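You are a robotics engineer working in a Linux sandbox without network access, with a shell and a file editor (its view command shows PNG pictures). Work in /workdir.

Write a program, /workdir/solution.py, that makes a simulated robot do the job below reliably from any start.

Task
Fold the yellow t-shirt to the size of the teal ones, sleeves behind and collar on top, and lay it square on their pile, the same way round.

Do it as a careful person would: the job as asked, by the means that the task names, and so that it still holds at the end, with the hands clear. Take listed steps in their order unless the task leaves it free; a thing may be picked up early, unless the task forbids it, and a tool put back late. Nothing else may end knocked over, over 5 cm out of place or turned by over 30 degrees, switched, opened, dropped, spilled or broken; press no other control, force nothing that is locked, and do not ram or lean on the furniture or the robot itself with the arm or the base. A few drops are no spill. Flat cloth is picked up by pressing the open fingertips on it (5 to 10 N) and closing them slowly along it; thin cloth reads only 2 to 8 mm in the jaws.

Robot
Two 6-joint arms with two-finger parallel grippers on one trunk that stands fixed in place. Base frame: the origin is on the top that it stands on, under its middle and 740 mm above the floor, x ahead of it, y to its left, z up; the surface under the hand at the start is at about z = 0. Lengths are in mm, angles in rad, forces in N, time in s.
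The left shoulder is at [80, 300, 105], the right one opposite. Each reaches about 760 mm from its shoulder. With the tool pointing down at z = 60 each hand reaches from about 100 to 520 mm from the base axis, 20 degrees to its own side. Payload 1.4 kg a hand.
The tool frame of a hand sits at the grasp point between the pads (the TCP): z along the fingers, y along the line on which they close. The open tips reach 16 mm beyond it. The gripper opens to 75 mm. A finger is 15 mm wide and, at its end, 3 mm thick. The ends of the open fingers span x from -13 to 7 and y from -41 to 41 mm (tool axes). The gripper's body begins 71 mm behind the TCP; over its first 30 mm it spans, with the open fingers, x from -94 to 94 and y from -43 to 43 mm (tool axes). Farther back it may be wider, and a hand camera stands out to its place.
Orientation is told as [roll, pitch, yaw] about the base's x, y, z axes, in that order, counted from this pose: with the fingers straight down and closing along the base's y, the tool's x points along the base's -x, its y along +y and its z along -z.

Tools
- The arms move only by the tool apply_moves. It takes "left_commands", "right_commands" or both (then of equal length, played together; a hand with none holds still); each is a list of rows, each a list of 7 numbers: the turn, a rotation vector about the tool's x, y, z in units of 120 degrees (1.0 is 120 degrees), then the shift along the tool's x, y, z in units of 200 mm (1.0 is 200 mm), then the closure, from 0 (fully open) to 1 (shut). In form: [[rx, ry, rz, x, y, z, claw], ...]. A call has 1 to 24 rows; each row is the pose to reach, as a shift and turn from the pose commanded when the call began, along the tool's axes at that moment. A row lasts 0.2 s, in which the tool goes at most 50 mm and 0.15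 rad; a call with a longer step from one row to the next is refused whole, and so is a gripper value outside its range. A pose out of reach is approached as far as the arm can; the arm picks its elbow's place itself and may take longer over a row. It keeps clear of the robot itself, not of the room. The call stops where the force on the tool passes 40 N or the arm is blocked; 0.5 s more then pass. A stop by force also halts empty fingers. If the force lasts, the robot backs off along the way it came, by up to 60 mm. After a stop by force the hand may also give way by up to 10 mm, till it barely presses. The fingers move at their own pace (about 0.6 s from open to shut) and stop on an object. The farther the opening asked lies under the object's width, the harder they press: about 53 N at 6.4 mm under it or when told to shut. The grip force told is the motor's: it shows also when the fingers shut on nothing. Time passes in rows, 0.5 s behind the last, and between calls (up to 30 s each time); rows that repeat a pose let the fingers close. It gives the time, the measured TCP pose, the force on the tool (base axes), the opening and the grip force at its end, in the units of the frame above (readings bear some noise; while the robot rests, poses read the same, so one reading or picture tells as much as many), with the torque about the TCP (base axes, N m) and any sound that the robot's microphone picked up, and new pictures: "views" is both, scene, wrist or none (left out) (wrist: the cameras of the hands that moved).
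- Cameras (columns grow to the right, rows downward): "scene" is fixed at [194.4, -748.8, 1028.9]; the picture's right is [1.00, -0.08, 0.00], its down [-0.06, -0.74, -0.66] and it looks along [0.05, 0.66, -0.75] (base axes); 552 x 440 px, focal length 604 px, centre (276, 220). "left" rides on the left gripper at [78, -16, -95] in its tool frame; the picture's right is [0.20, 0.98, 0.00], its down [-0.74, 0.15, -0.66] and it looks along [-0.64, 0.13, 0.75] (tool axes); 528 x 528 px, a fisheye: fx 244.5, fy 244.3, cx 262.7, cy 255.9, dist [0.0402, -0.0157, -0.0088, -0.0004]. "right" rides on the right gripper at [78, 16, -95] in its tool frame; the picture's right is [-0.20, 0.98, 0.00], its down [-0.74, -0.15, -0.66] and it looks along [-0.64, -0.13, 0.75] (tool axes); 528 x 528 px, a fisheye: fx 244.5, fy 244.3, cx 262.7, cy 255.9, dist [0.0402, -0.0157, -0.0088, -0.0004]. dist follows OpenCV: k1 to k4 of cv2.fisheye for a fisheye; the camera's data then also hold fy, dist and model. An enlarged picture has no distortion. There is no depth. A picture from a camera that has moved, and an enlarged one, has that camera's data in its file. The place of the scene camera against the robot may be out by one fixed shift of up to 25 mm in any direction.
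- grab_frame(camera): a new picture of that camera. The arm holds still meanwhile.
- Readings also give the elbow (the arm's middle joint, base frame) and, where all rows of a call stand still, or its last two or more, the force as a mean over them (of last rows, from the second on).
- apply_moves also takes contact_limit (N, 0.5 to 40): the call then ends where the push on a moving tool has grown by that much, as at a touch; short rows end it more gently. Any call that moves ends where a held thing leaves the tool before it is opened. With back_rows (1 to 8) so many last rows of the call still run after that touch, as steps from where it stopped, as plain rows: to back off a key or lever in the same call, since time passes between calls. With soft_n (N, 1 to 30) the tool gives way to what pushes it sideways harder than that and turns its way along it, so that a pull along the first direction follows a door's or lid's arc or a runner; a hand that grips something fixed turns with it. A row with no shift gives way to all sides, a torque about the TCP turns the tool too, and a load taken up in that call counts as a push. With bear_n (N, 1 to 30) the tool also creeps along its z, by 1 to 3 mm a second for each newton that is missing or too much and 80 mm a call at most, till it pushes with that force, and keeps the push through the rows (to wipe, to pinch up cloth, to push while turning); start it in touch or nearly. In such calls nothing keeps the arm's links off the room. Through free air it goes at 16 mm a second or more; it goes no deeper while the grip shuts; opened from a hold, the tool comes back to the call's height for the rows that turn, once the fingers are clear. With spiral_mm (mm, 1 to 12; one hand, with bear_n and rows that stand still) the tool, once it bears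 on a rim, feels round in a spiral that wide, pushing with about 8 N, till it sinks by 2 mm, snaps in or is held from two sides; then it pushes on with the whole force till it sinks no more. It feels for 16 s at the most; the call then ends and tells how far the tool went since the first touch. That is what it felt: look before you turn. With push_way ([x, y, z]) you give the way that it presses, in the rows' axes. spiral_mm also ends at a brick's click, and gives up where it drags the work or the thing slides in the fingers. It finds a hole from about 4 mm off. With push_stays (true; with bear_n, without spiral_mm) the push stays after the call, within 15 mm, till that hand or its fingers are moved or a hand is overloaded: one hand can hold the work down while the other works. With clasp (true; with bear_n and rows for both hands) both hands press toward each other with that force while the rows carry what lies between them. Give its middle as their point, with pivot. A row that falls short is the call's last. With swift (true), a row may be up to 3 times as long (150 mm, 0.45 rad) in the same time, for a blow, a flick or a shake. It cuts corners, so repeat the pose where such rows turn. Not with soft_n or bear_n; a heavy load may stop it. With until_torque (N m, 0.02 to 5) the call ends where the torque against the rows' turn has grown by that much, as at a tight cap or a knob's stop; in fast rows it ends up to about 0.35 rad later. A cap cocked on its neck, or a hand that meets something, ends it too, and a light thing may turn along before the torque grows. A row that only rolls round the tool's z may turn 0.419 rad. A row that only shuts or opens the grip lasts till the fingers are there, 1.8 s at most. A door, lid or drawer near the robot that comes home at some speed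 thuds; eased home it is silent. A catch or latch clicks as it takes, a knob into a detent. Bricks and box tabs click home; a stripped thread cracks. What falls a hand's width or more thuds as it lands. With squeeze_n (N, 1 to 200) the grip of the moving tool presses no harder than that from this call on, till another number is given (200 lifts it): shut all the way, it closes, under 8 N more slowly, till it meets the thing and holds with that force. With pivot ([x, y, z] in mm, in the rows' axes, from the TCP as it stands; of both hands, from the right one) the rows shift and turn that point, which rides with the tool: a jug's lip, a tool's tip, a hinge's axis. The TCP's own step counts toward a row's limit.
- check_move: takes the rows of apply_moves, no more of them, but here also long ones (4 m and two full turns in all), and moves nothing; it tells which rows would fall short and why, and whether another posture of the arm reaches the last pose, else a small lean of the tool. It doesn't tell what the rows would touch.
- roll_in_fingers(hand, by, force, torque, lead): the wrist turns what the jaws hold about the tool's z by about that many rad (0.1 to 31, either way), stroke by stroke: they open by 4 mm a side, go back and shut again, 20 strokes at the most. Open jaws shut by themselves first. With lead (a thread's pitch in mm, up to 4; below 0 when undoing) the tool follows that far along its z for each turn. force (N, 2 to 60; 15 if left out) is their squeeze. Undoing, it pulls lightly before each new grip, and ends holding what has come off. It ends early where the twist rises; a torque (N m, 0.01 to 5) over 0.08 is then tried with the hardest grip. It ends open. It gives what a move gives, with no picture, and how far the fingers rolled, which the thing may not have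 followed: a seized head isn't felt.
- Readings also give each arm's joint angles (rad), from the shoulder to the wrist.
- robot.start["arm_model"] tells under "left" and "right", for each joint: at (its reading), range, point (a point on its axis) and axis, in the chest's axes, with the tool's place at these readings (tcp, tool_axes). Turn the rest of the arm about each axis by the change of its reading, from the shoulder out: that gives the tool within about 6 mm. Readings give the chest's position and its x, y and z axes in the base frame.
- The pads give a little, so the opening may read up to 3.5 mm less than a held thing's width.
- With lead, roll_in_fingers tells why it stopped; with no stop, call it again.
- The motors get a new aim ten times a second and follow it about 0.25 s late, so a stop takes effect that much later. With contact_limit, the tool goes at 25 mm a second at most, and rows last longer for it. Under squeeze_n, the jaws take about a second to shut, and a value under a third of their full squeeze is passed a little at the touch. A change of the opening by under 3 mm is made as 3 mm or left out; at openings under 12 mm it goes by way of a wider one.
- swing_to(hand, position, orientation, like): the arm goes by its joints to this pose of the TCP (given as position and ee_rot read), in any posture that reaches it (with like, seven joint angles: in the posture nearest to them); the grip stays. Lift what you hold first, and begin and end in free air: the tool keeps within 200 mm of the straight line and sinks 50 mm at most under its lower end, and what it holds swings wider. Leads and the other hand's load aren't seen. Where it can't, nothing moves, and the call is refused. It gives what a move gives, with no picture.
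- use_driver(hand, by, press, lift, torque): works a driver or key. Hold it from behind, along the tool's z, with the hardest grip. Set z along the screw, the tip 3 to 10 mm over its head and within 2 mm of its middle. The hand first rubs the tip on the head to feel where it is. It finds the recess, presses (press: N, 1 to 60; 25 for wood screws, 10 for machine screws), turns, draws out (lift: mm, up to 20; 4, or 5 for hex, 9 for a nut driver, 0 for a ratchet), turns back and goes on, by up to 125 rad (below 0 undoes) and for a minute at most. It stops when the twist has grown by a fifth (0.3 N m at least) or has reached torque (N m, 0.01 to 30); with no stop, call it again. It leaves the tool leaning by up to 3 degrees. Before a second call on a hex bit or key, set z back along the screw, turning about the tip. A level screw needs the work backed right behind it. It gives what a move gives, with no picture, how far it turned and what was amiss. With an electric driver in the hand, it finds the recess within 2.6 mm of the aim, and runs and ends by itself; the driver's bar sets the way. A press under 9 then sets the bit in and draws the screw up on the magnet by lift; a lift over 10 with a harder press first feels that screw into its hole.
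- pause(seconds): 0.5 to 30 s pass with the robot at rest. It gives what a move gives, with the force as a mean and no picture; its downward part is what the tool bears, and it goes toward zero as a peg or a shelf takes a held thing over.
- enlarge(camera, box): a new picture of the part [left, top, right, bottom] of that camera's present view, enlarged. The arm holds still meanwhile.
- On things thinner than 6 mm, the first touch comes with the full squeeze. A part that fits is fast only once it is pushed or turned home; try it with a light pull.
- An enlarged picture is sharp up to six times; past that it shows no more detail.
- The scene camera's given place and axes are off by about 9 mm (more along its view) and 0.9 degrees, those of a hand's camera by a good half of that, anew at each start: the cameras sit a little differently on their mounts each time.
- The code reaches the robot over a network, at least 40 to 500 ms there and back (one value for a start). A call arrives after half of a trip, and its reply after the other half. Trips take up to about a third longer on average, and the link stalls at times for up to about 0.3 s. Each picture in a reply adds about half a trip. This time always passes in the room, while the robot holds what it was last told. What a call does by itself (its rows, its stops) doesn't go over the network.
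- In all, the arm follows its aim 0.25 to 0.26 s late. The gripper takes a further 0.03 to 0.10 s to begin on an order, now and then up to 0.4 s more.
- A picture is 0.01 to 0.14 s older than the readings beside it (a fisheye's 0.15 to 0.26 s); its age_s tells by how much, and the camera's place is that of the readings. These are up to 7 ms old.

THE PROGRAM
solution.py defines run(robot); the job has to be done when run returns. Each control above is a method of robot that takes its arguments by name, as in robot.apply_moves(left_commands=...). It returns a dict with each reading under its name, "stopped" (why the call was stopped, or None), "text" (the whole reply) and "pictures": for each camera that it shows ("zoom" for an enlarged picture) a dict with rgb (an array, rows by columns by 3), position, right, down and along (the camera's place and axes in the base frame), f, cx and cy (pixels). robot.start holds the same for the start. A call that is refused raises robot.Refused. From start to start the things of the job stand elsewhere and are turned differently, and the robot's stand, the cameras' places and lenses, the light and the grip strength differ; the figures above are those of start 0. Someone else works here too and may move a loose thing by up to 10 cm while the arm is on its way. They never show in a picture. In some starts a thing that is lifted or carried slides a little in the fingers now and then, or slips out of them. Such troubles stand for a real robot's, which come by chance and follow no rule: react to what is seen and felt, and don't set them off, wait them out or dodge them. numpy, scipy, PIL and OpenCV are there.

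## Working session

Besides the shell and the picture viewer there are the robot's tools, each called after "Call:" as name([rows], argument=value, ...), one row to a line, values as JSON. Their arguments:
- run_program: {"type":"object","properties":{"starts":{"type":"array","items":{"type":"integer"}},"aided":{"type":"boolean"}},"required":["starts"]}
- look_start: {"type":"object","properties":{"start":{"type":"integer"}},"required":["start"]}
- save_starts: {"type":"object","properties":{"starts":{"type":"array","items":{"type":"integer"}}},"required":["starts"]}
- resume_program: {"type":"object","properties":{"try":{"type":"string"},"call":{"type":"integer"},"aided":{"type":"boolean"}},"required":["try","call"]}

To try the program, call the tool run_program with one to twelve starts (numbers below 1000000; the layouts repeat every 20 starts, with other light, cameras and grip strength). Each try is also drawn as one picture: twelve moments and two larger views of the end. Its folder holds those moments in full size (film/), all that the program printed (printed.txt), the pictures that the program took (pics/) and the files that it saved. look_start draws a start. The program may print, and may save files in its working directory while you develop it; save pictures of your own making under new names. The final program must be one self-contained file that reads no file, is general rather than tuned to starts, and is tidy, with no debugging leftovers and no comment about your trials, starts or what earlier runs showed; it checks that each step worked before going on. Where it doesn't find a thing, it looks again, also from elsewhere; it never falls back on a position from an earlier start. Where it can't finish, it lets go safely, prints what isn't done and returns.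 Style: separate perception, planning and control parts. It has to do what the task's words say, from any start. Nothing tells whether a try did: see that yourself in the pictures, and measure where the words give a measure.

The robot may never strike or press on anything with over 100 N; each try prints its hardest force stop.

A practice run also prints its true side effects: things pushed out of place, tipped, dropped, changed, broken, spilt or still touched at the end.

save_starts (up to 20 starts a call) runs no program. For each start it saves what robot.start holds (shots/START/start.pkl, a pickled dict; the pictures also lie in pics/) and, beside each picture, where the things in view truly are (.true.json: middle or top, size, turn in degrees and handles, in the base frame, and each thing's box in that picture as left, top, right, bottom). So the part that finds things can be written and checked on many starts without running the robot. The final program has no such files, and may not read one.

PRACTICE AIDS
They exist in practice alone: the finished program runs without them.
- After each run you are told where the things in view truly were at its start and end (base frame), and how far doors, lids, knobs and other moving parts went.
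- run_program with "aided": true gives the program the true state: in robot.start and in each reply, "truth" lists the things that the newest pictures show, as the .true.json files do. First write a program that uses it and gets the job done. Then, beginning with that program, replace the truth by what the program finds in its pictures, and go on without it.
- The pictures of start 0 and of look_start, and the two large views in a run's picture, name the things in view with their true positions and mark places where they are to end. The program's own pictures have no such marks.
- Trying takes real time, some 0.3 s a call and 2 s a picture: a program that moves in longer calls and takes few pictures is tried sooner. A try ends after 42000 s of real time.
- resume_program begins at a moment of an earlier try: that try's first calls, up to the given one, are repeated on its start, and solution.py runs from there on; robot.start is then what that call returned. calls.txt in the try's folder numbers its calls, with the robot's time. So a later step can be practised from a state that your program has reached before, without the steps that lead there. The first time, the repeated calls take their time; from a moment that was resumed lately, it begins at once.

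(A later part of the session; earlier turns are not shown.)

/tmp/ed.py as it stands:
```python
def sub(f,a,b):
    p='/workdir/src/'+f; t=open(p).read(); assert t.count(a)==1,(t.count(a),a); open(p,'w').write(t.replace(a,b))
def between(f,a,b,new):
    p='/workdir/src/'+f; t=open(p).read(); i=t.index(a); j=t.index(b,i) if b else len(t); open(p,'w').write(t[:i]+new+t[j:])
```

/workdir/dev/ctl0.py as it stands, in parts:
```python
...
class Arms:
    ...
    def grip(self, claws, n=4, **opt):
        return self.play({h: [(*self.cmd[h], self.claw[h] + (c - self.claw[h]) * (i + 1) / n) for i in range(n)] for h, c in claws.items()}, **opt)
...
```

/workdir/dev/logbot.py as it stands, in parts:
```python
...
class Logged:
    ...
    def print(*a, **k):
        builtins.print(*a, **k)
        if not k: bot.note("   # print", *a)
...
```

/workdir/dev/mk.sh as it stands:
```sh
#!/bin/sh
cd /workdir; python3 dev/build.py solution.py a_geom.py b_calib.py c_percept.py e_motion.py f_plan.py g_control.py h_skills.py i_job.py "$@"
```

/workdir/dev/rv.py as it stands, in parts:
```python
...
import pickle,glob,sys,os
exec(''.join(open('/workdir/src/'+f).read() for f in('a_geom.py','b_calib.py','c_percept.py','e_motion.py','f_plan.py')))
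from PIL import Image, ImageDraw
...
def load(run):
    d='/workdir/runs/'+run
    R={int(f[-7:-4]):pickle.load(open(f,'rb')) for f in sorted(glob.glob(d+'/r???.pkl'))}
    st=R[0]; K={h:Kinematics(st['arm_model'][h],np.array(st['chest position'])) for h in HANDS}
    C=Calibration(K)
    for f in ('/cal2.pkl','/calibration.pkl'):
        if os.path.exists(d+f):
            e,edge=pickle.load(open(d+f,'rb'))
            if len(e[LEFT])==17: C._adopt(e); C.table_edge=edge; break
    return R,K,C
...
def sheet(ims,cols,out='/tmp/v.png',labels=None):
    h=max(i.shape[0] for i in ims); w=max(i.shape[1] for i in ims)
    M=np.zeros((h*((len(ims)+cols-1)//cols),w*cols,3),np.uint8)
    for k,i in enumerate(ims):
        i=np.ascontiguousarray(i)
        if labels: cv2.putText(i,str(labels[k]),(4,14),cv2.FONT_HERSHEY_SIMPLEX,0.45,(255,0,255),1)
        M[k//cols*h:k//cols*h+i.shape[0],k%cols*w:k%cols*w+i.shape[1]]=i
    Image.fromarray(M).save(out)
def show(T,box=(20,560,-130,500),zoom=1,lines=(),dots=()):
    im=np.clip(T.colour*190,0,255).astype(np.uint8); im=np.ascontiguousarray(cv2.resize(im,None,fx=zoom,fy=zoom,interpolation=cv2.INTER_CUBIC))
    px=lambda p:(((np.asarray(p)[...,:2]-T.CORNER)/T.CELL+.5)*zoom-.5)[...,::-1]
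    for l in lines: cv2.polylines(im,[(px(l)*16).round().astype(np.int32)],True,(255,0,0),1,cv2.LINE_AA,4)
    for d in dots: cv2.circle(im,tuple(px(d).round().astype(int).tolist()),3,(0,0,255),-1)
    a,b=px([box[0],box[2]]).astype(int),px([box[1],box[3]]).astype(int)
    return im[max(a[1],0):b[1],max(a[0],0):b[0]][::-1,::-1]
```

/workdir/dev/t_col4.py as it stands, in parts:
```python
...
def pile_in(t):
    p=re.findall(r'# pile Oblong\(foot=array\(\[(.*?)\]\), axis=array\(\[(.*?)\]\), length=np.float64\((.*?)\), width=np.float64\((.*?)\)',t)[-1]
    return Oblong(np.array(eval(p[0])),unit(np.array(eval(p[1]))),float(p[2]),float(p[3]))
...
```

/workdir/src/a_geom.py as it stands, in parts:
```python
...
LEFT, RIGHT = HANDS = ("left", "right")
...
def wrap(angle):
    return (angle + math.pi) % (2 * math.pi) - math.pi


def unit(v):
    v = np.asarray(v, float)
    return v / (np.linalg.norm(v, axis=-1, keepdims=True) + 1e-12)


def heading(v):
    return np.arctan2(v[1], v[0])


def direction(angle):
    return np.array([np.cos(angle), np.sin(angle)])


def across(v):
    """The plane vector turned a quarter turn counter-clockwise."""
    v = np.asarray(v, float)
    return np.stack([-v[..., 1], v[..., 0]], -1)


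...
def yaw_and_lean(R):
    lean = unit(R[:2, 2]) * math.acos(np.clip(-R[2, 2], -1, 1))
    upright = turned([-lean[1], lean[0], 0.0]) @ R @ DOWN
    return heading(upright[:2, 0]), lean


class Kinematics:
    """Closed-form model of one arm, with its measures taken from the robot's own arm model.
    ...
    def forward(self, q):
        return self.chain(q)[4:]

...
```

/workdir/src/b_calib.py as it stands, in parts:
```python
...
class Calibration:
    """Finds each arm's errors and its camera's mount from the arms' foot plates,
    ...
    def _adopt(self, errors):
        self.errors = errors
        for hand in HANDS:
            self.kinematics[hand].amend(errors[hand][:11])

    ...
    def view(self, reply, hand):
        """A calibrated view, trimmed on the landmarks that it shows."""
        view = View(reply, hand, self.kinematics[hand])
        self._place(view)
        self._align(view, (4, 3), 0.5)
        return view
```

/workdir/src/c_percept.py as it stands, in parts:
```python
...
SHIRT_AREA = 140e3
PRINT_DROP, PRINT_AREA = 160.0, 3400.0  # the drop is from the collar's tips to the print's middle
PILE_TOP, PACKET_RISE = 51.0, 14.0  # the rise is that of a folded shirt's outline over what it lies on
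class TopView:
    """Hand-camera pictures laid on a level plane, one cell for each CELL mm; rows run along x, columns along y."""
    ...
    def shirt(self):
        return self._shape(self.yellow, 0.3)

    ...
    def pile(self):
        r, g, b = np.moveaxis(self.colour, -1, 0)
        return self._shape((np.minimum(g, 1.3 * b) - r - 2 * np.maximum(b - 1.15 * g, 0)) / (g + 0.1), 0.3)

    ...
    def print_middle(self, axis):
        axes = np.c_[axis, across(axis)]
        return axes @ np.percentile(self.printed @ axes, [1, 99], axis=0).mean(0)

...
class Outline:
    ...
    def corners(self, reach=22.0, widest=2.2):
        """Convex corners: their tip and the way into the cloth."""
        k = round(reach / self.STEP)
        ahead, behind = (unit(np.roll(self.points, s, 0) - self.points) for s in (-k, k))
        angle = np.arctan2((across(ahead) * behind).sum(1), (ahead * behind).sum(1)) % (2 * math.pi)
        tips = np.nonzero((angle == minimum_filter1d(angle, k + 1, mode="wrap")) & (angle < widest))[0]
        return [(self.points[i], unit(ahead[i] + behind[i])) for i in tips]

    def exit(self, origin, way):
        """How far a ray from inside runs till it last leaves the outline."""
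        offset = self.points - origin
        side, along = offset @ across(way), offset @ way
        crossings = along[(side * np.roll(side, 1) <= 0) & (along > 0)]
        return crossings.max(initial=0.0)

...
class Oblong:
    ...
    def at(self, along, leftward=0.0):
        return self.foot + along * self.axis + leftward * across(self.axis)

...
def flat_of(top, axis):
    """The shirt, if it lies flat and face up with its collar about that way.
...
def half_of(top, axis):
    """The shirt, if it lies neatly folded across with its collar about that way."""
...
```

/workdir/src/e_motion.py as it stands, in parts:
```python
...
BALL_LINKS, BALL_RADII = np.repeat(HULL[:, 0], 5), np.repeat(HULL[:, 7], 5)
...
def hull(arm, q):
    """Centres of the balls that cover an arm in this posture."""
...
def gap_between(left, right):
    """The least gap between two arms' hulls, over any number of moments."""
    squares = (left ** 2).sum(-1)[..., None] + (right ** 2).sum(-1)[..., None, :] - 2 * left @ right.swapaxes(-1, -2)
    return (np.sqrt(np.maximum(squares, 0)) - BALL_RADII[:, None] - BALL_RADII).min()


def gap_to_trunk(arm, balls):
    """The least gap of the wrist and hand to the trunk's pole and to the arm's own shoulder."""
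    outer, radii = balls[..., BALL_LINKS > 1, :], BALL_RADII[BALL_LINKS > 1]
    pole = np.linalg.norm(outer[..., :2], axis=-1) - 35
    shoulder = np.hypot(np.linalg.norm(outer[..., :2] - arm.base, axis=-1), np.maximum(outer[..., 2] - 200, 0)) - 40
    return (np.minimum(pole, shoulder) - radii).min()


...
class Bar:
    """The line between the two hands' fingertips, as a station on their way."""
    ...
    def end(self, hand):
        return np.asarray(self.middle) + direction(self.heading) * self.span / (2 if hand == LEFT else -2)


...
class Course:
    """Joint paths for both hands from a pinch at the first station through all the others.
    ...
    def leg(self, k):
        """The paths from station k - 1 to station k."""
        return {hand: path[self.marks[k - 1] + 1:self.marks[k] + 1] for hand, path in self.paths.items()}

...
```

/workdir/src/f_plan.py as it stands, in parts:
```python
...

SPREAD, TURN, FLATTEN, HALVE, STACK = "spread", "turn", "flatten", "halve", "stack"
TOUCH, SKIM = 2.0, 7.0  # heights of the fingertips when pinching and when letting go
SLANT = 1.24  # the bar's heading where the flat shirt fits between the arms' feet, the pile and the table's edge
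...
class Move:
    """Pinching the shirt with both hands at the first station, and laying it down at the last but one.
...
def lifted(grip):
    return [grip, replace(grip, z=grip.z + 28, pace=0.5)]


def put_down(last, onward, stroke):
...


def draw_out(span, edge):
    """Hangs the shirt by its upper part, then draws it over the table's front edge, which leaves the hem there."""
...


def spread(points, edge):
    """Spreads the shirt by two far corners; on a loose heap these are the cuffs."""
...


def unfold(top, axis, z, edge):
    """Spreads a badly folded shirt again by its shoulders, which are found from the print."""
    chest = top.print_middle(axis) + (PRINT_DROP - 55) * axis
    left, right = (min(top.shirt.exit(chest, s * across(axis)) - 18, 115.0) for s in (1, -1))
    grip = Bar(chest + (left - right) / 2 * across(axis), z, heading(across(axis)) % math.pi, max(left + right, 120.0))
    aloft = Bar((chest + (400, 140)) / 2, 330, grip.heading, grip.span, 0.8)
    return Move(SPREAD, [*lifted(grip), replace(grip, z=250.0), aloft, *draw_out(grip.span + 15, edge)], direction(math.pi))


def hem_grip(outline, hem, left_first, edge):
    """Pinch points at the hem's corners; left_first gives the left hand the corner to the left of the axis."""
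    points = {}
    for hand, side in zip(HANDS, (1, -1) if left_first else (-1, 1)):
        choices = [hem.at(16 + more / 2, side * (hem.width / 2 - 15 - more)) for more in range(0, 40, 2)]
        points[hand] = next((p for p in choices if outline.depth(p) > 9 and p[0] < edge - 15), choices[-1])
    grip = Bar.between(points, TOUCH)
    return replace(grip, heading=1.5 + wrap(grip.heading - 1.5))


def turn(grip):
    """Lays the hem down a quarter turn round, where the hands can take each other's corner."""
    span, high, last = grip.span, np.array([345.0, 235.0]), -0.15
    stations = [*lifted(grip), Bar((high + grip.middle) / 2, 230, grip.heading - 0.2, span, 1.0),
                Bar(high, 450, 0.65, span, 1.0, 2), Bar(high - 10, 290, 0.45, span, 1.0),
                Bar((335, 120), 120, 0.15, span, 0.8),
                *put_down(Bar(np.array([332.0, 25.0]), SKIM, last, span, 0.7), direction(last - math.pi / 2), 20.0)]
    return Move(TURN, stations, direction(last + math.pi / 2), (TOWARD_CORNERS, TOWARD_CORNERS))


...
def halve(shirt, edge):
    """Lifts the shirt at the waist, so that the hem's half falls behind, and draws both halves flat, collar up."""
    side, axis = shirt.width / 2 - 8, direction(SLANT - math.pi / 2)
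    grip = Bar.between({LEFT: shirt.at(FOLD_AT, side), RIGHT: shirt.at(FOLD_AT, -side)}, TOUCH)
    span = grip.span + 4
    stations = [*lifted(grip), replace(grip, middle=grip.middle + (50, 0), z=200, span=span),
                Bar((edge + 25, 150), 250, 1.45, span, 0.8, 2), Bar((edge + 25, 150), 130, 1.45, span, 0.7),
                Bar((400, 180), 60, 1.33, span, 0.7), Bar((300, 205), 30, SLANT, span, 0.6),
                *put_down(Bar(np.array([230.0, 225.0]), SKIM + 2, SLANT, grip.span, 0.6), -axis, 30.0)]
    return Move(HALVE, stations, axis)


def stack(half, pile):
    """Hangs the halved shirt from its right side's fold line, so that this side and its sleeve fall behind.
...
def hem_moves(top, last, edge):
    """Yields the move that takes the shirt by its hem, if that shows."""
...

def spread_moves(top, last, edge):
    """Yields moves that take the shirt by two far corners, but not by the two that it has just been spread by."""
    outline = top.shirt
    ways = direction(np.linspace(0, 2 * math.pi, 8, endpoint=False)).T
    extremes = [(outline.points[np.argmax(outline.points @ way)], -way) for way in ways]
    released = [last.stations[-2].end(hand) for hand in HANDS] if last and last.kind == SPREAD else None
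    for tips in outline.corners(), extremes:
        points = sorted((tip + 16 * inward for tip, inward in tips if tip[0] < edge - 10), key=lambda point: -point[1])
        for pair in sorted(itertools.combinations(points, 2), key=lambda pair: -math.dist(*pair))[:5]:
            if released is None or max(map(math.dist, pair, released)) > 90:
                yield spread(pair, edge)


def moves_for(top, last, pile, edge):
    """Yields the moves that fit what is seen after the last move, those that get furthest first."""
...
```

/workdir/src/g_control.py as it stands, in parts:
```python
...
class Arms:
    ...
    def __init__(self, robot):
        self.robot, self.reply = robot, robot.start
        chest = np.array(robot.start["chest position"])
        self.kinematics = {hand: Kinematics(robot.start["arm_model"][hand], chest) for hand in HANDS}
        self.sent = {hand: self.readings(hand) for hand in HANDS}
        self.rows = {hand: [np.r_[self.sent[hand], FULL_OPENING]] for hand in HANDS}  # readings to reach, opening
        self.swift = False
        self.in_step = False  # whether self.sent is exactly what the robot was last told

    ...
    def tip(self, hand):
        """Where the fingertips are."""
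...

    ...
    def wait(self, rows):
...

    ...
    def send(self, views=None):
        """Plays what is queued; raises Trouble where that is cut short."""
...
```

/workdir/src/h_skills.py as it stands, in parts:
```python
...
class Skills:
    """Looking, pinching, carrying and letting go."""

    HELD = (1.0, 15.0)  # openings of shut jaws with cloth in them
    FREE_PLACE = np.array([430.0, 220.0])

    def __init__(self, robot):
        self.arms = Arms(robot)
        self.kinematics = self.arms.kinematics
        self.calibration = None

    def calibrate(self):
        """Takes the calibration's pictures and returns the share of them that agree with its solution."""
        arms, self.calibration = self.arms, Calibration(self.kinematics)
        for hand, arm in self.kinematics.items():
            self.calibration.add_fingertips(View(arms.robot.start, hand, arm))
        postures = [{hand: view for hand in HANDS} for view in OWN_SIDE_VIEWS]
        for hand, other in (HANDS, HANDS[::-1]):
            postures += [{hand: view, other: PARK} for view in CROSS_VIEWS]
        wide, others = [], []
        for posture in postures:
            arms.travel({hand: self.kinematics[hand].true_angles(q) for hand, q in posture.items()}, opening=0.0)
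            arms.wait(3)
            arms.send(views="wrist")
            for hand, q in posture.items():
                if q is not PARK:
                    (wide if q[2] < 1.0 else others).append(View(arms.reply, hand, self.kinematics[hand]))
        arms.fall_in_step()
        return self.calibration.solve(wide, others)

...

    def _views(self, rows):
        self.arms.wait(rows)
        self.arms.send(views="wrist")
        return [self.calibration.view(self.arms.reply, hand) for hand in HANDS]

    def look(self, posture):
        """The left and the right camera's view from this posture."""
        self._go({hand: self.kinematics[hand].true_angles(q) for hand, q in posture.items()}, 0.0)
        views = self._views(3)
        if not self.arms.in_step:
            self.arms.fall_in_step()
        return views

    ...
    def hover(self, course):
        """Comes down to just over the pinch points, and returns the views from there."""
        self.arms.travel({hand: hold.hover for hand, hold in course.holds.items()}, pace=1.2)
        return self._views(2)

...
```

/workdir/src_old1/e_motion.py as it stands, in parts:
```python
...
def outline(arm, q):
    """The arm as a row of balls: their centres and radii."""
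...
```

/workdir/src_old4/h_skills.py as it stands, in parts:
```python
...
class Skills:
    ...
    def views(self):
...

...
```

View /tmp/v.png

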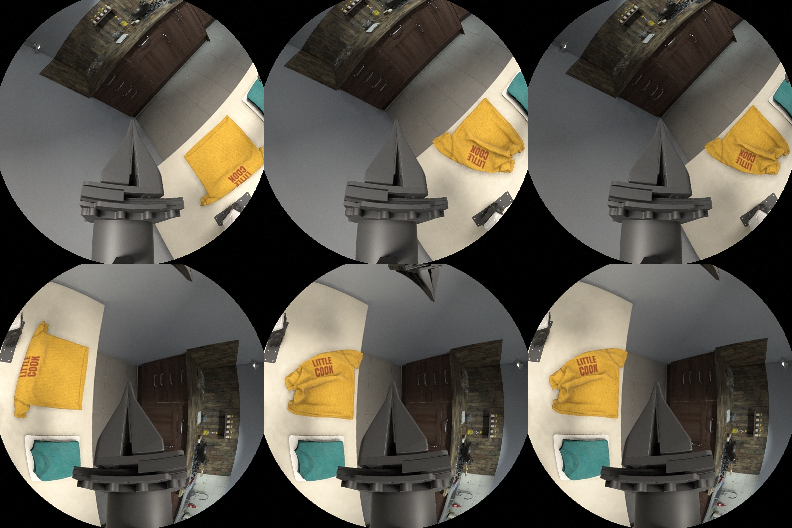

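```bash
cd /workdir; python3 - <<'E'
exec(open('/tmp/ed.py').read())
sub('h_skills.py','''    FREE_PLACE = np.array([430.0, 220.0])
''','''    FREE_PLACE = np.array([430.0, 220.0])
    SETTLING_ROWS = 6
''')
sub('h_skills.py','''            arms.wait(3)
            arms.send(views="wrist")''','''            arms.wait(self.SETTLING_ROWS)
            arms.send(views="wrist")''')
sub('h_skills.py','''    def _views(self, rows):
        self.arms.wait(rows)''','''    def _views(self):
        self.arms.wait(self.SETTLING_ROWS)''')
sub('h_skills.py','self._views(3)','self._views()')
sub('h_skills.py','self._views(2)','self._views()')
between('f_plan.py','    span, high, last = grip.span','    return Move(TURN','''    span, high, last, tilts = grip.span, np.array([360.0, 235.0]), -0.28, (0.0, -0.6)
    stations = [*lifted(grip), Bar((high + grip.middle) / 2, 230, grip.heading - 0.2, span, 1.0),
                Bar(high, 450, 0.7, span, 1.0, 2), Bar(high - 10, 290, 0.45, span, 1.0),
                Bar((338, 120), 120, 0.05, span, 0.8, tilts=tilts),
                *put_down(Bar(np.array([330.0, 20.0]), SKIM + 3, last, span, 0.7, tilts=tilts), -across(direction(last)), 20.0)]
''')
sub('f_plan.py','Bar((edge + 25, 150), 250, 1.45, span, 0.8, 2), Bar((edge + 25, 150), 130, 1.45, span, 0.7),','Bar((edge + 40, 150), 250, 1.55, span, 0.8, 2), Bar((edge + 40, 150), 130, 1.55, span, 0.7),')
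E
cd dev; cat > t_plan.py <<'E'
# re-plans logged steps from saved views: python3 t_plan.py run kinds starts
from rv import *
import re,time
from t_col4 import pile_in
AX={SPREAD:direction(math.pi),TURN:direction(-.15+math.pi/2),FLATTEN:direction(SLANT-math.pi/2),HALVE:direction(SLANT-math.pi/2)}
def steps(run,after):
    R,K,C=load(run); t=open(f'/workdir/runs/{run}/log.txt').read(); pile=pile_in(t); last=None
    for m in re.finditer(r'# (step|overview|final|print Looking) (\w+)',t):
        if m.group(1)=='step': last=m.group(2); continue
        if m.group(1)=='print Looking': last=None; continue
        if str(last) not in after: continue
        k=int(m.group(2)); views=[C.view(R[max(j for j in R if j<=k)],h) for h in HANDS]
        top=TopView(views[1:],65.) if m.group(1)=='final' else TopView(views,3.) if last else TopView(views,0.,strict=True)
        if not top.shirt: continue
        prev=last and Move(last,[Bar(np.array([175.,200]),0,1.45,450)]*2,AX.get(last,pile.axis))
        t0=time.time(); fails=0; c=None
        for mv in moves_for(top,prev,pile,C.table_edge[0]):
            try: c=Course(K,mv.stations,pile,mv.swerves); break
            except OutOfReach: fails+=1
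        if c: yield K,top,mv,c,k,last,fails,time.time()-t0
def gaps(K,c):
    H=c.holds; return np.round([gap_between(H[LEFT].hulls,H[RIGHT].hulls),gap_between(H[LEFT].read_hulls,H[RIGHT].read_hulls),min(gap_to_trunk(K[h],H[h].hulls) for h in HANDS),min(gap_to_trunk(K[h],H[h].read_hulls) for h in HANDS)])
def pinches(K,c): 
    yl=[yaw_and_lean(K[h].forward(c.paths[h][0])[1]) for h in HANDS]
    return f'swerve {np.round([wrap(2*(y-c.stations[0].heading))/2 for y,l in yl],2)} lean {np.round([np.linalg.norm(l) for y,l in yl],2)}'
def one(n):
    return [f'{n}:{k} {last} > {mv.kind} fails {fails} cost {c.cost:.1f} t {dt:.1f} {gaps(K,c)} {pinches(K,c)}' for K,top,mv,c,k,last,fails,dt in itertools.islice(steps(f'{sys.argv[1]}_start{n}',sys.argv[2].split(',')),int(os.environ.get('N',9)))]
if __name__=='__main__':
    from multiprocessing import Pool
    with Pool(2) as P:
        for r in P.imap(one,sys.argv[3:]): print(*r,sep='\n')
E
N=3 python3 t_plan.py 011 spread,flatten,halve 24 26 28 29 30 31 33 34
```

```text
24:22 spread > turn fails 0 cost 0.7 t 2.3 [42. 34. 36. 41.] swerve [-0.  0.] lean [0.   0.35]
24:37 flatten > halve fails 0 cost 0.1 t 2.0 [72. 69. 54. 65.] swerve [-0.  0.] lean [0. 0.]
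24:45 halve > spread fails 1 cost 0.3 t 4.4 [56. 55. 26. 26.] swerve [0. 0.] lean [0.  0.3]
26:22 spread > flatten fails 0 cost 1.1 t 2.2 [66. 49. 30. 29.] swerve [-0.25  0.  ] lean [0.25 0.3 ]
26:29 flatten > halve fails 0 cost 0.1 t 2.3 [70. 52. 55. 55.] swerve [0. 0.] lean [0.   0.05]
26:37 halve > stack fails 0 cost 2.7 t 1.2 [29. 20. 54. 57.] swerve [0.3 0. ] lean [0.55 0.07]
28:22 spread > flatten fails 0 cost 1.0 t 2.6 [43. 50. 42. 53.] swerve [-0.    0.25] lean [0.   0.35]
28:29 flatten > halve fails 0 cost 0.2 t 1.5 [72. 68. 46. 60.] swerve [-0.  -0.3] lean [0.   0.05]
28:37 halve > stack fails 0 cost 6.4 t 1.4 [17. 14. 37. 38.] swerve [0.3 0. ] lean [0.55 0.12]
29:22 spread > flatten fails 0 cost 1.0 t 1.8 [39. 36. 30. 24.] swerve [-0.25  0.  ] lean [0.  0.3]
29:29 flatten > halve fails 0 cost 0.4 t 1.4 [55. 55. 75. 73.] swerve [0.3 0.3] lean [0. 0.]
29:37 halve > spread fails 1 cost 0.3 t 3.4 [54. 50. 27. 28.] swerve [0. 0.] lean [0.  0.3]
30:22 spread > flatten fails 0 cost 1.1 t 1.9 [48. 34. 36. 44.] swerve [ 0.  -0.3] lean [0.3  0.15]
30:29 flatten > halve fails 0 cost 0.1 t 1.3 [61. 45. 54. 39.] swerve [ 0. -0.] lean [0. 0.]
30:37 halve > spread fails 0 cost 0.5 t 1.6 [57. 41. 32. 33.] swerve [-0.3 -0. ] lean [0.  0.3]
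31:22 spread > flatten fails 0 cost 1.1 t 1.8 [51. 40. 38. 40.] swerve [ 0.3 -0.3] lean [0.   0.25]
31:29 flatten > halve fails 0 cost 0.2 t 1.4 [56. 45. 75. 77.] swerve [0.  0.3] lean [0. 0.]
31:37 halve > spread fails 1 cost 0.3 t 2.8 [54. 39. 32. 33.] swerve [0. 0.] lean [0.  0.3]
33:22 spread > turn fails 0 cost 0.7 t 1.3 [41. 31. 37. 37.] swerve [-0.  0.] lean [0.   0.35]
33:42 flatten > halve fails 0 cost 0.2 t 1.5 [57. 50. 75. 69.] swerve [0.  0.3] lean [0. 0.]
33:50 halve > stack fails 0 cost 1.8 t 1.0 [39. 33. 38. 39.] swerve [ 0.3 -0. ] lean [0.55 0.12]
34:22 spread > flatten fails 0 cost 1.0 t 1.8 [53. 42. 35. 38.] swerve [-0.25 -0.3 ] lean [0.   0.15]
34:29 flatten > halve fails 0 cost 0.1 t 1.3 [70. 59. 54. 47.] swerve [ 0. -0.] lean [0. 0.]
34:37 halve > stack fails 0 cost 2.2 t 1.2 [48. 41. 29. 15.] swerve [0. 0.] lean [0.55 0.17]
```

```bash
cd /workdir/dev; cat > t_stk.py <<'E'
from t_plan import *
import pickle
def closest(a,b):
    d=np.linalg.norm(a[:,None]-b,axis=2)-BALL_RADII[:,None]-BALL_RADII; i,j=np.unravel_index(d.argmin(),d.shape); return f'{d.min():.0f}({i//5}.{i%5},{j//5}.{j%5})'
def cases():
    if os.path.exists('/tmp/halves.pkl'): raw=pickle.load(open('/tmp/halves.pkl','rb'))
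    else:
        raw=[]
        for d in sorted(glob.glob('/workdir/runs/01[01]_start*')):
            t=open(d+'/log.txt').read(); m=re.search(r'# overview \d+ .*(Half\(.*\))',t)
            if m: raw.append((d.split('/')[-1],m.group(1),repr(pile_in(t))))
        pickle.dump(raw,open('/tmp/halves.pkl','wb'))
    for run,h,p in raw:
        d='/workdir/runs/'+run; st=pickle.load(open(d+'/r000.pkl','rb')); K={h:Kinematics(st['arm_model'][h],np.array(st['chest position'])) for h in HANDS}
        C=Calibration(K); e,edge=pickle.load(open(d+'/calibration.pkl','rb')); C._adopt(e)
        ev=lambda s:eval(s,{**globals(),'array':np.array})
        yield run[-2:],K,ev(h),ev(p)
class Any(Course):
    def _choose(s):
        try: super()._choose()
        except OutOfReach: pass
        s.paths={h:x.path for h,x in s.holds.items()}
def one(a):
    n,K,half,pile=a; mv=stack(half,pile)
    try: c=Any(K,mv.stations,pile,mv.swerves)
    except Exception as e: return f'{n} none'
    H=c.holds; legs=[closest(*[hull(K[h],getattr(H[h],w)) for h in HANDS]) for w in('high','hover')]+['|']
    for k in range(1,len(c.marks)):
        L=c.leg(k); legs.append(min((closest(hull(K[LEFT],a),hull(K[RIGHT],b)) for a,b in zip(*L.values())),key=lambda s:float(s.split('(')[0])))
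    return f'{n} {pile.at(pile.length/2).round()} {heading(-pile.axis):.2f} c{c.cost:.1f} {gaps(K,c)[1:]} {pinches(K,c)} '+' '.join(legs)
if __name__=='__main__':
    from multiprocessing import Pool
    with Pool(2) as P:
        for r in P.imap(one,list(cases())): print(r)
E
python3 t_stk.py
```

```text
12 [ 324. -184.] -0.14 c13.6 [30. 25. 31.] swerve [0.  0.2] lean [0.55 0.34] 23(9.0,7.2) 26(6.0,6.4) | 32(6.0,6.4) 47(9.0,7.0) 120(9.0,7.0) 140(9.0,10.4) 49(9.0,10.4) 50(9.0,10.4) 67(9.0,10.4) 77(9.0,10.3) 49(2.1,4.0)
14 [ 315. -175.] 0.18 c1.5 [36. 29. 16.] swerve [ 0.3 -0. ] lean [0.3  0.36] 40(9.0,6.0) 50(9.0,9.0) | 54(9.0,9.0) 58(9.0,6.0) 73(9.0,9.0) 104(6.0,10.4) 77(9.0,10.4) 72(6.0,9.0) 54(6.0,9.0) 55(6.0,9.0) 55(2.2,3.4)
15 [ 305. -192.] -0.07 c5.8 [24. 48. 47.] swerve [0.3 0. ] lean [0.55 0.12] 45(9.0,5.4) 59(9.0,5.4) | 66(9.0,9.0) 71(9.0,6.0) 100(9.0,6.0) 146(9.0,10.4) 59(9.0,10.4) 59(9.0,10.4) 66(9.0,9.0) 37(2.2,3.4) 19(2.1,3.4)
16 [ 322. -176.] -0.01 c6.9 [28. 31. 33.] swerve [0.3 0. ] lean [0.55 0.12] 41(9.0,5.4) 56(9.0,5.4) | 62(9.0,9.0) 70(9.0,6.0) 101(9.0,6.0) 138(9.0,10.4) 64(9.0,10.4) 65(9.0,10.4) 62(6.0,9.0) 36(2.2,3.4) 22(2.1,3.4)
17 [ 332. -177.] 0.02 c3.3 [26. 35. 39.] swerve [0.3 0. ] lean [0.55 0.12] 40(9.0,5.4) 52(3.4,2.4) | 61(9.0,9.0) 69(9.0,6.0) 100(9.0,6.0) 139(9.0,10.4) 66(9.0,10.4) 67(9.0,10.4) 63(6.0,9.0) 45(2.3,3.4) 25(2.1,3.4)
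18 [ 317. -176.] 0.04 c1.5 [37. 24. 25.] swerve [ 0.3 -0. ] lean [0.55 0.26] 59(9.0,6.0) 64(9.0,9.0) | 70(9.0,9.0) 78(9.0,6.0) 96(9.0,6.0) 135(6.0,9.0) 77(9.0,10.4) 62(6.0,9.0) 62(6.0,9.0) 42(2.2,3.4) 40(2.2,3.4)
19 [ 331. -181.] 0.32 c1.2 [43. 30. 29.] swerve [ 0. -0.] lean [0.55 0.07] 40(9.0,5.4) 48(6.0,5.4) | 49(6.0,6.0) 51(6.0,6.0) 69(6.0,6.0) 120(6.0,9.0) 106(6.0,9.0) 56(6.0,9.0) 40(6.0,9.0) 49(2.4,3.4) 41(2.4,3.4)
20 [ 308. -191.] 0.02 c2.2 [38. 33. 39.] swerve [ 0.3 -0. ] lean [0.55 0.17] 51(9.0,5.4) 61(9.0,9.0) | 67(9.0,9.0) 73(9.0,6.0) 101(9.0,6.0) 147(9.0,9.0) 75(9.0,10.4) 77(9.0,10.4) 69(9.0,9.0) 59(2.2,3.4) 44(2.1,3.4)
22 [ 333. -184.] -0.05 c11.7 [ 3. 30. 31.] swerve [0.3 0. ] lean [0.55 0.12] 15(9.0,5.4) 28(9.0,5.4) | 36(9.0,5.4) 53(9.0,5.4) 93(9.0,6.0) 137(9.0,10.4) 56(9.0,10.4) 57(9.0,10.4) 56(6.0,9.0) 28(2.3,3.4) 6(2.2,3.4)
23 [ 309. -177.] 0.04 c1.7 [31. 32. 29.] swerve [0. 0.] lean [0.6  0.07] 47(9.0,5.4) 54(6.0,5.4) | 56(6.0,6.0) 60(6.0,6.0) 94(6.0,6.0) 135(6.0,9.0) 79(9.0,10.4) 65(6.0,9.0) 64(6.0,9.0) 41(2.2,3.4) 33(2.2,3.4)
24 [ 334. -178.] -0.12 c17.5 [-6. 51. 55.] swerve [0.3 0. ] lean [0.55 0.07] 26(9.0,5.4) 40(9.0,5.4) | 40(9.0,5.4) 33(9.0,5.4) 45(9.0,5.4) 121(9.0,9.0) 42(9.0,10.4) 43(9.0,10.4) 26(6.0,9.0) -2(1.4,3.4) -1(2.4,3.3)
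26 [ 310. -185.] -0.01 c2.8 [20. 54. 57.] swerve [0.3 0. ] lean [0.55 0.07] 29(9.0,5.4) 43(9.0,5.4) | 52(9.0,5.4) 66(9.0,6.0) 97(9.0,6.0) 128(9.0,10.4) 63(9.0,10.4) 65(9.0,10.4) 61(6.0,9.0) 42(2.4,3.4) 31(2.3,3.4)
27 [ 316. -195.] -0.07 c5.8 [17. 33. 32.] swerve [-0.  0.] lean [0.6  0.09] 44(9.0,5.4) 49(6.0,5.4) | 56(6.0,6.0) 60(6.0,6.0) 99(9.0,6.0) 135(9.0,10.4) 59(9.0,10.4) 60(9.0,10.4) 63(6.0,9.0) 32(2.3,3.4) 19(2.2,3.4)
28 [ 311. -188.] -0.06 c6.4 [14. 37. 38.] swerve [ 0.3 -0. ] lean [0.55 0.12] 19(9.0,5.4) 31(9.0,5.4) | 39(9.0,5.4) 57(9.0,5.4) 95(9.0,6.0) 134(9.0,10.4) 62(9.0,10.4) 63(9.0,10.4) 60(6.0,9.0) 35(2.3,3.4) 17(2.1,3.4)
29 [ 319. -182.] -0.12 c12.8 [27. 26. 30.] swerve [0.  0.2] lean [0.55 0.18] 35(9.0,7.0) 31(6.0,6.4) | 42(6.0,6.4) 64(9.0,7.0) 126(9.0,7.0) 138(9.0,10.4) 52(9.0,10.4) 54(9.0,10.4) 69(9.0,10.4) 81(9.0,10.2) 56(2.1,3.4)
30 [ 302. -190.] -0.23 c44.6 [-34.  26.  27.] swerve [0.3 0. ] lean [0.55 0.07] 33(9.0,5.4) 42(9.0,5.4) | 42(9.0,5.4) 38(9.0,5.4) 41(9.0,5.4) 105(9.0,9.0) 44(9.0,10.4) 46(9.0,10.4) 3(6.0,9.0) -10(1.4,3.4) -20(2.4,3.2)
31 [ 289. -181.] -0.20 c53.4 [-35.  19.  23.] swerve [0. 0.] lean [0.5  0.07] 40(9.0,5.4) 44(6.0,6.0) | 46(6.0,6.0) 43(9.0,5.4) 44(9.0,5.4) 109(9.0,9.0) 49(9.0,10.4) 51(9.0,10.4) 18(6.0,9.0) -8(2.4,3.3) -26(2.4,3.3)
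32 [ 324. -184.] -0.14 c13.4 [35. 24. 31.] swerve [-0.   0.2] lean [0.55 0.34] 24(9.0,7.2) 27(6.0,6.4) | 33(6.0,6.4) 48(9.0,7.0) 121(9.0,7.0) 140(9.0,10.4) 50(9.0,10.4) 51(9.0,10.4) 68(9.0,10.4) 78(9.0,10.3) 53(2.1,4.0)
33 [ 288. -183.] -0.08 c1.8 [33. 38. 38.] swerve [0.3 0. ] lean [0.55 0.12] 40(9.0,5.4) 54(9.0,5.4) | 61(9.0,9.0) 67(9.0,6.0) 96(9.0,6.0) 133(9.0,10.4) 63(9.0,10.4) 65(9.0,10.4) 60(6.0,9.0) 44(2.2,3.4) 39(2.1,3.4)
34 [ 315. -175.] 0.18 c2.2 [42. 29. 15.] swerve [0. 0.] lean [0.55 0.17] 52(6.0,6.0) 52(6.0,6.0) | 56(6.0,6.0) 64(6.0,6.0) 103(9.0,6.0) 135(9.0,10.4) 88(9.0,10.4) 83(6.0,9.0) 83(6.0,9.0) 79(9.0,9.0) 70(2.1,3.4)
```

```bash
cd /workdir/dev; python3 t_fin.py 011 24 26 27 28 29 33 34 34:1; grep -h "Half(" ../runs/011_start{24,26,27,28,29,33,34}/log.txt | sed -E 's/np.float64|array//g; s/([0-9]\.[0-9])[0-9]+/\1/g' | cut -c1-170
```

```text
24 pile 213x171 edges(collar,fold,far,near) [-4.  0. -2.  9.] out [6. 5. 1. 8.] size 210x178 box 220x187 collar [  2. -11.] 0
26 pile 213x170 edges(collar,fold,far,near) [-5. -5. -1. 17.] out [ 8.  3.  3. 11.] size 203x187 box 214x201 collar [ 16. -10.] 0
27 pile 213x170 edges(collar,fold,far,near) [-1. -6. -4. 13.] out [ 9.  5. 16. 12.] size 206x179 box 220x208 collar [12. -7.] 1
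28 pile 213x170 edges(collar,fold,far,near) [ 3. -7.  4.  7.] out [ 8. 11. 10.  5.] size 209x181 box 227x196 collar [15. -7.] 0
29 pile 212x170 edges(collar,fold,far,near) [-5.  6. -1. 11.] out [2. 3. 7. 3.] size 213x180 box 218x190 collar [ -3. -15.] 0
33 pile 211x171 edges(collar,fold,far,near) [ 4. -7.  4. 11.] out [ 9. 11.  4.  9.] size 208x186 box 227x198 collar [ 9. -0.] 0
34 pile 212x170 edges(collar,fold,far,near) [-1. -4.  8.  3.] out [14. 11.  2. 16.] size 207x181 box 232x199 collar [ 6. -3.] 1
34:1 pile 212x170 edges(collar,fold,far,near) [-7.  5.  6. 15.] out [4. 2. 2. 3.] size 211x191 box 216x196 collar [ -0. -11.] 0
   # overview 45 area 82083 print 1.0 Half(foot=([220.1, 228.2]), axis=([ 0.9, -0.3]), length=(212.3), width=316.0, hem=(214.0))
   # overview 37 area 80257 print 1.1 Half(foot=([216.1, 235.0]), axis=([ 0.9, -0.3]), length=(216.2), width=314.0, hem=(218.2))
   # overview 43 area 77145 print 1.0 Half(foot=([217.8 , 232.7]), axis=([ 0.9, -0.3 ]), length=(215.8), width=312.0, hem=(214.7))
   # overview 37 area 76120 print 1.0 Half(foot=([218.4, 231.4 ]), axis=([ 0.9, -0.3]), length=(215.5), width=316.0, hem=(210.8))
   # overview 37 area 80207 print 1.0 Half(foot=([217.8, 228.2]), axis=([ 0.9, -0.3]), length=(215.4), width=318.0, hem=(210.8))
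   # overview 50 area 76825 print 1.1 Half(foot=([219.5, 228.8]), axis=([ 0.9, -0.3]), length=(213.3), width=314.0, hem=(214.1))
   # overview 37 area 81145 print 1.0 Half(foot=([219.9, 232.4]), axis=([ 0.9, -0.3]), length=(213.6), width=314.0, hem=(219.4))
   # overview 90 area 80014 print 1.0 Half(foot=([213.9, 229.5]), axis=([ 0.9, -0.3]), length=(214.8), width=312.0, hem=(211.4))
```

View /tmp/v.png

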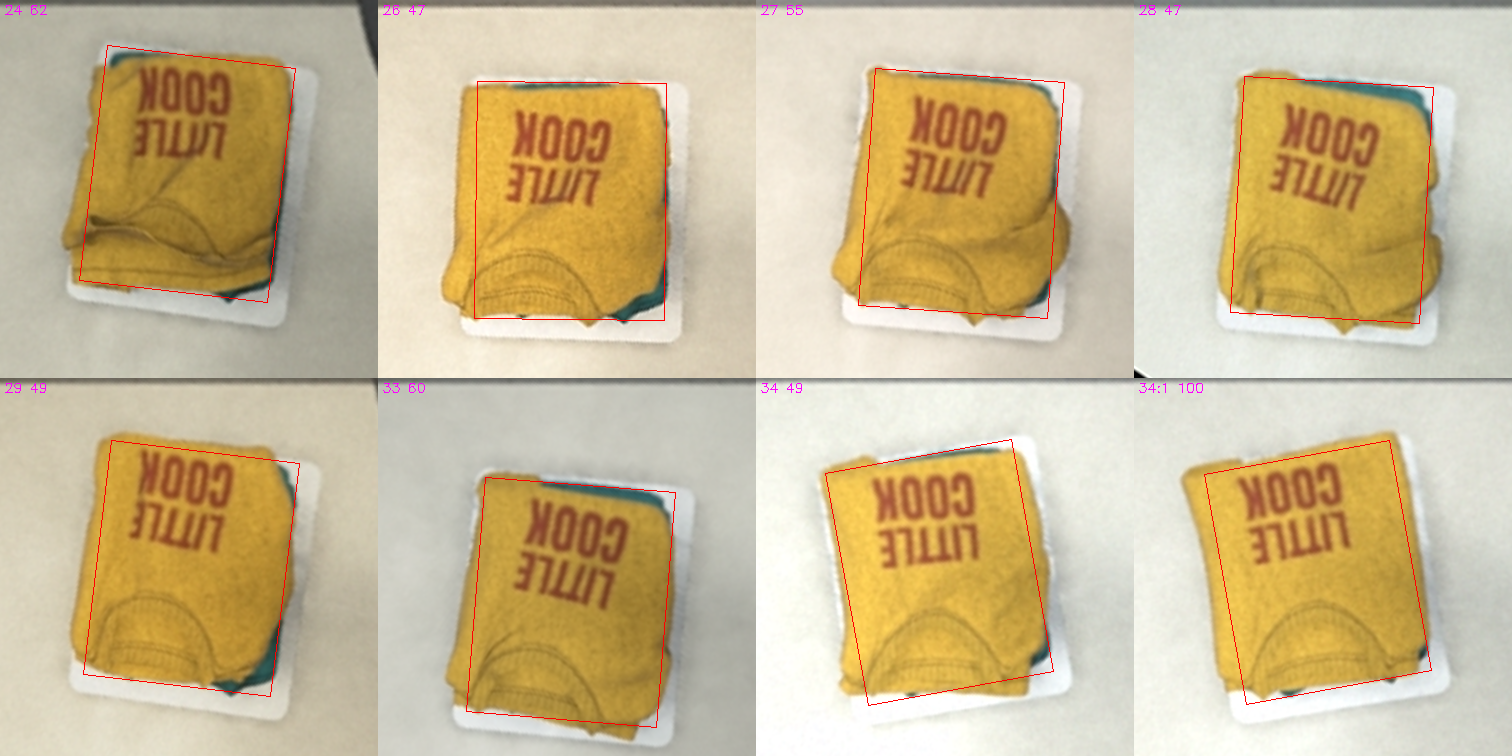

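```bash
cd /workdir; for n in 26 27 28 29 33 34; do echo "== $n $(grep -h '# variant' runs/011_start$n/log.txt)"; awk '/# step stack/{p=1} /# final/{p=0} p' runs/011_start$n/log.txt | grep -E "# (at|step)" | awk '/step/{print; c=0; next} {c++; if(c==1||c==2||c>=5&&c<=6) print}' | cut -c6-150; done
```

```text
== 26    # variant {'STACK_RAKE': 0.07, 'STACK_OPENING': 60.0}
step stack cost 2.6 gap 29/20 l [196. 148.] swerve 0.30 r [377.  88.] swerve -0.00
at l tip [193. 149.  52.] err [-2.  0.  3.] w 60.1 r tip [378.  88.  51.] err [0. 0. 2.] w 60.5
at l tip [197. 140.   6.] err [ 17. -21.  15.] w 3.1 r tip [377.  90.   7.] err [12. 11. 29.] w 4.4
at l tip [ 404. -284.  217.] err [ -4.  -2. -15.] w 2.6 r tip [ 223. -280.  233.] err [2. 1. 1.] w 4.2
at l tip [ 410. -107.   72.] err [ 1. -3.  6.] w 2.4 r tip [ 223. -104.   66.] err [ 1. -2.  0.] w 4.2
== 27    # variant {'STACK_RAKE': 0.07, 'STACK_OPENING': 60.0}
step stack cost 6.4 gap 29/34 l [199. 146.] swerve 0.30 r [380.  88.] swerve 0.00
at l tip [199. 145.  49.] err [ 1. -1. -0.] w 60.2 r tip [378.  87.  50.] err [-2. -2.  0.] w 60.2
at l tip [199. 137.   6.] err [ 14. -22.  13.] w 4.2 r tip [379.  88.   7.] err [11. 10. 30.] w 6.3
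at l tip [ 400. -300.  234.] err [-6.  0.  1.] w 3.5 r tip [ 225. -284.  232.] err [ 4.  2. -0.] w 4.9
at l tip [ 413. -125.   72.] err [-7. -3.  6.] w 3.5 r tip [ 236. -110.   66.] err [ 2. -2.  0.] w 4.9
== 28    # variant {'STACK_RAKE': 0.0, 'STACK_OPENING': 60.0}
step stack cost 10.0 gap 8/20 l [197. 145.] swerve 0.30 r [376.  82.] swerve 0.00
at l tip [198. 143.  51.] err [ 1. -2.  2.] w 60.5 r tip [378.  81.  49.] err [ 1. -2. -0.] w 60.3
at l tip [199. 135.   7.] err [ 15. -24.  15.] w 4.6 r tip [378.  89.   9.] err [17. 13. 35.] w 4.8
at l tip [ 395. -292.  235.] err [-7. -0.  2.] w 4.2 r tip [ 222. -280.  233.] err [6. 0. 1.] w 4.2
at l tip [ 409. -119.   73.] err [-4. -5.  7.] w 4.2 r tip [ 229. -102.   65.] err [ 1. -0. -1.] w 4.0
== 29    # variant {'STACK_RAKE': 0.0, 'STACK_OPENING': 60.0}
step stack cost 3.4 gap 25/27 l [196. 142.] swerve 0.00 r [375.  78.] swerve 0.00
at l tip [195. 142.  49.] err [-1. -0.  0.] w 59.9 r tip [375.  78.  53.] err [-1. -0.  3.] w 60.1
at l tip [198. 141.   6.] err [ 16. -18.  16.] w 5.3 r tip [375.  82.   7.] err [11. 11. 28.] w 5.0
at l tip [ 396. -292.  231.] err [-8. -1. -2.] w 5.0 r tip [ 225. -267.  233.] err [6. 2. 1.] w 4.3
at l tip [ 420. -119.   75.] err [-6. -6.  9.] w 4.9 r tip [244. -91.  66.] err [3. 0. 0.] w 4.3
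== 33    # variant {'STACK_RAKE': 0.07, 'STACK_OPENING': 72.0}
step stack cost 1.3 gap 40/41 l [198. 142.] swerve 0.30 r [376.  81.] swerve 0.00
at l tip [199. 141.  49.] err [ 1. -1.  0.] w 71.6 r tip [378.  83.  50.] err [2. 2. 1.] w 71.6
at l tip [199. 135.   6.] err [ 13. -20.  14.] w 4.3 r tip [375.  82.   8.] err [ 9. 11. 28.] w 5.0
at l tip [ 370. -289.  233.] err [-8.  0.  1.] w 4.0 r tip [ 195. -274.  233.] err [0. 2. 0.] w 4.7
at l tip [ 388. -114.   70.] err [-4. -3.  4.] w 3.6 r tip [209. -99.  66.] err [ 1. -3. -0.] w 4.7
== 34    # variant {'STACK_RAKE': 0.07, 'STACK_OPENING': 72.0}
step stack cost 2.3 gap 29/21 l [199. 146.] swerve 0.30 r [378.  85.] swerve 0.00
at l tip [203. 145.  52.] err [ 5. -1.  4.] w 72.0 r tip [378.  85.  51.] err [1. 0. 2.] w 71.5
at l tip [200. 138.   5.] err [ 10. -17.   9.] w 6.3 r tip [378.  88.   8.] err [ 9. 12. 28.] w 6.0
at l tip [ 426. -254.  227.] err [-5. -0. -5.] w 4.5 r tip [ 253. -285.  233.] err [4. 2. 1.] w 5.5
at l tip [397. -85.  71.] err [-1. -7.  4.] w 4.4 r tip [ 220. -112.   67.] err [3. 0. 1.] w 5.4
step stack cost 1.1 gap 42/47 l [191. 144.] swerve 0.30 r [370.  79.] swerve 0.00
at l tip [193. 144.  51.] err [1. 0. 2.] w 72.4 r tip [371.  79.  48.] err [ 1. -1. -2.] w 71.9
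at l tip [193. 133.   7.] err [ 14. -24.  14.] w 6.5 r tip [370.  80.   8.] err [ 8. 11. 27.] w 5.3
at l tip [ 424. -253.  229.] err [-4.  1. -3.] w 4.8 r tip [ 249. -285.  234.] err [4. 3. 2.] w 5.1
at l tip [396. -85.  71.] err [-0. -6.  5.] w 4.7 r tip [ 215. -111.   68.] err [2. 1. 2.] w 5.1
```

```bash
cd /workdir/dev; cat > t_pick.py <<'E'
# overviews with the first planned pinch points: python3 t_pick.py run n:k:last ...
from t_plan import *
ims=[];L=[]
for a in sys.argv[2:]:
    n,k,last=a.split(':'); run=f'{sys.argv[1]}_start{n}'; R,K,C=load(run); t=open(f'/workdir/runs/{run}/log.txt').read(); pile=pile_in(t)
    ks=[int(x) for x in re.findall(r'# overview (\d+)',t)]; k=min(x for x in ks if x>=int(k))
    top=TopView([C.view(R[max(j for j in R if j<=k)],h) for h in HANDS],3.)
    prev=Move(last,[Bar(np.array([175.,200]),0,1.45,450)]*2,AX.get(last,direction(math.pi))) if last else None
    for i,mv in enumerate(moves_for(top,prev,pile,C.table_edge[0])):
        try: c=Course(K,mv.stations,pile,mv.swerves); break
        except OutOfReach: pass
    im=show(top,(60,570,-170,530),dots=[mv.stations[0].end(h) for h in HANDS]); ims.append(cv2.resize(np.ascontiguousarray(im),None,fx=.7,fy=.7,interpolation=cv2.INTER_AREA)); L.append(f'{n}:{k} {mv.kind} {i} c{c.cost:.1f}')
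sheet(ims,4,labels=L)
E
cd ..; python3 - <<'E'
exec(open('/tmp/ed.py').read())
sub('f_plan.py','SPREAD, TURN, FLATTEN, HALVE, STACK = "spread", "turn", "flatten", "halve", "stack"','SPREAD, TURN, FLATTEN, HALVE, STACK, UNFOLD = "spread", "turn", "flatten", "halve", "stack", "unfold"')
between('f_plan.py','def unfold(','def hem_grip','''def unfold(top, axis, edge):
    """Takes a badly folded shirt off the pile by its shoulders, which are found from the print."""
    chest = top.print_middle(axis) + (PRINT_DROP - 55) * axis
    left, right = (min(top.shirt.exit(chest, s * across(axis)) - 18, 115.0) for s in (1, -1))
    grip = Bar(chest + (left - right) / 2 * across(axis), PILE_TOP + 9, heading(-across(axis)), max(left + right, 120.0))
    aloft = Bar((chest + (400, 140)) / 2, 330, grip.heading, grip.span, 0.8)
    return Move(UNFOLD, [*lifted(grip), replace(grip, z=250.0), aloft, *draw_out(grip.span + 15, edge)], direction(math.pi))


''')
between('f_plan.py','def spread_moves(',None,'''def sleeve_moves(outline, axis, edge):
    """Yields moves that take the shirt by what sticks out furthest to either side of its collar's end."""
    points = outline.points[outline.points[:, 0] < edge - 10]
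    ways = [unit(0.3 * axis + side * across(axis)) for side in (1, -1)]
    tips = sorted((points[np.argmax(points @ way)] for way in ways), key=lambda tip: -tip[1])
    for inset in 16.0, 35.0:
        yield spread([tip + inset * outline.inward(tip) for tip in tips], edge)


def spread_moves(outline, last, edge):
    """Yields moves that take the shirt by two far corners, but not by the two that it has just been spread by."""
    ways = direction(np.linspace(0, 2 * math.pi, 8, endpoint=False)).T
    extremes = [(outline.points[np.argmax(outline.points @ way)], -way) for way in ways]
    released = [last.stations[-2].end(hand) for hand in HANDS] if last and last.kind == SPREAD else None
    for tips in outline.corners(), extremes:
        points = sorted((tip + 16 * inward for tip, inward in tips if tip[0] < edge - 10), key=lambda point: -point[1])
        for pair in sorted(itertools.combinations(points, 2), key=lambda pair: -math.dist(*pair))[:5]:
            if released is None or max(map(math.dist, pair, released)) > 90:
                yield spread(pair, edge)


def moves_for(top, last, pile, edge):
    """Yields the moves that fit what is seen after the last move, those that get furthest first."""
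    kind = last and last.kind
    if kind == FLATTEN and (flat := flat_of(top, last.axis)):
        yield halve(flat, edge)
    if kind == HALVE and (half := half_of(top, last.axis)):
        yield stack(half, pile)
    if kind == STACK:
        if top.print_share > 0.4:
            yield unfold(top, last.axis, edge)
    elif kind in (HALVE, UNFOLD):
        yield from sleeve_moves(top.shirt, last.axis, edge)
    elif top.shirt.area > (0.75 if kind == FLATTEN else 0.4) * SHIRT_AREA:
        yield from hem_moves(top, last, edge)
    yield from spread_moves(top.shirt, last, edge)
''')
sub('c_percept.py','''    def exit(self, origin, way):''','''    def inward(self, point, reach=40.0):
        """The way into the cloth from a point of the outline."""
        return unit(self.points[np.linalg.norm(self.points - point, axis=1) < reach].mean(0) - point)

    def exit(self, origin, way):''')
E
cd dev; python3 t_pick.py 011 26:50:unfold 28:50:unfold 29:52:unfold 34:52:unfold 33:63:unfold 25:36:halve 30:36:halve 31:36:halve 26:92:halve 29:86:halve 35:55:halve 32:36:halve
```

```text
(no output)
```

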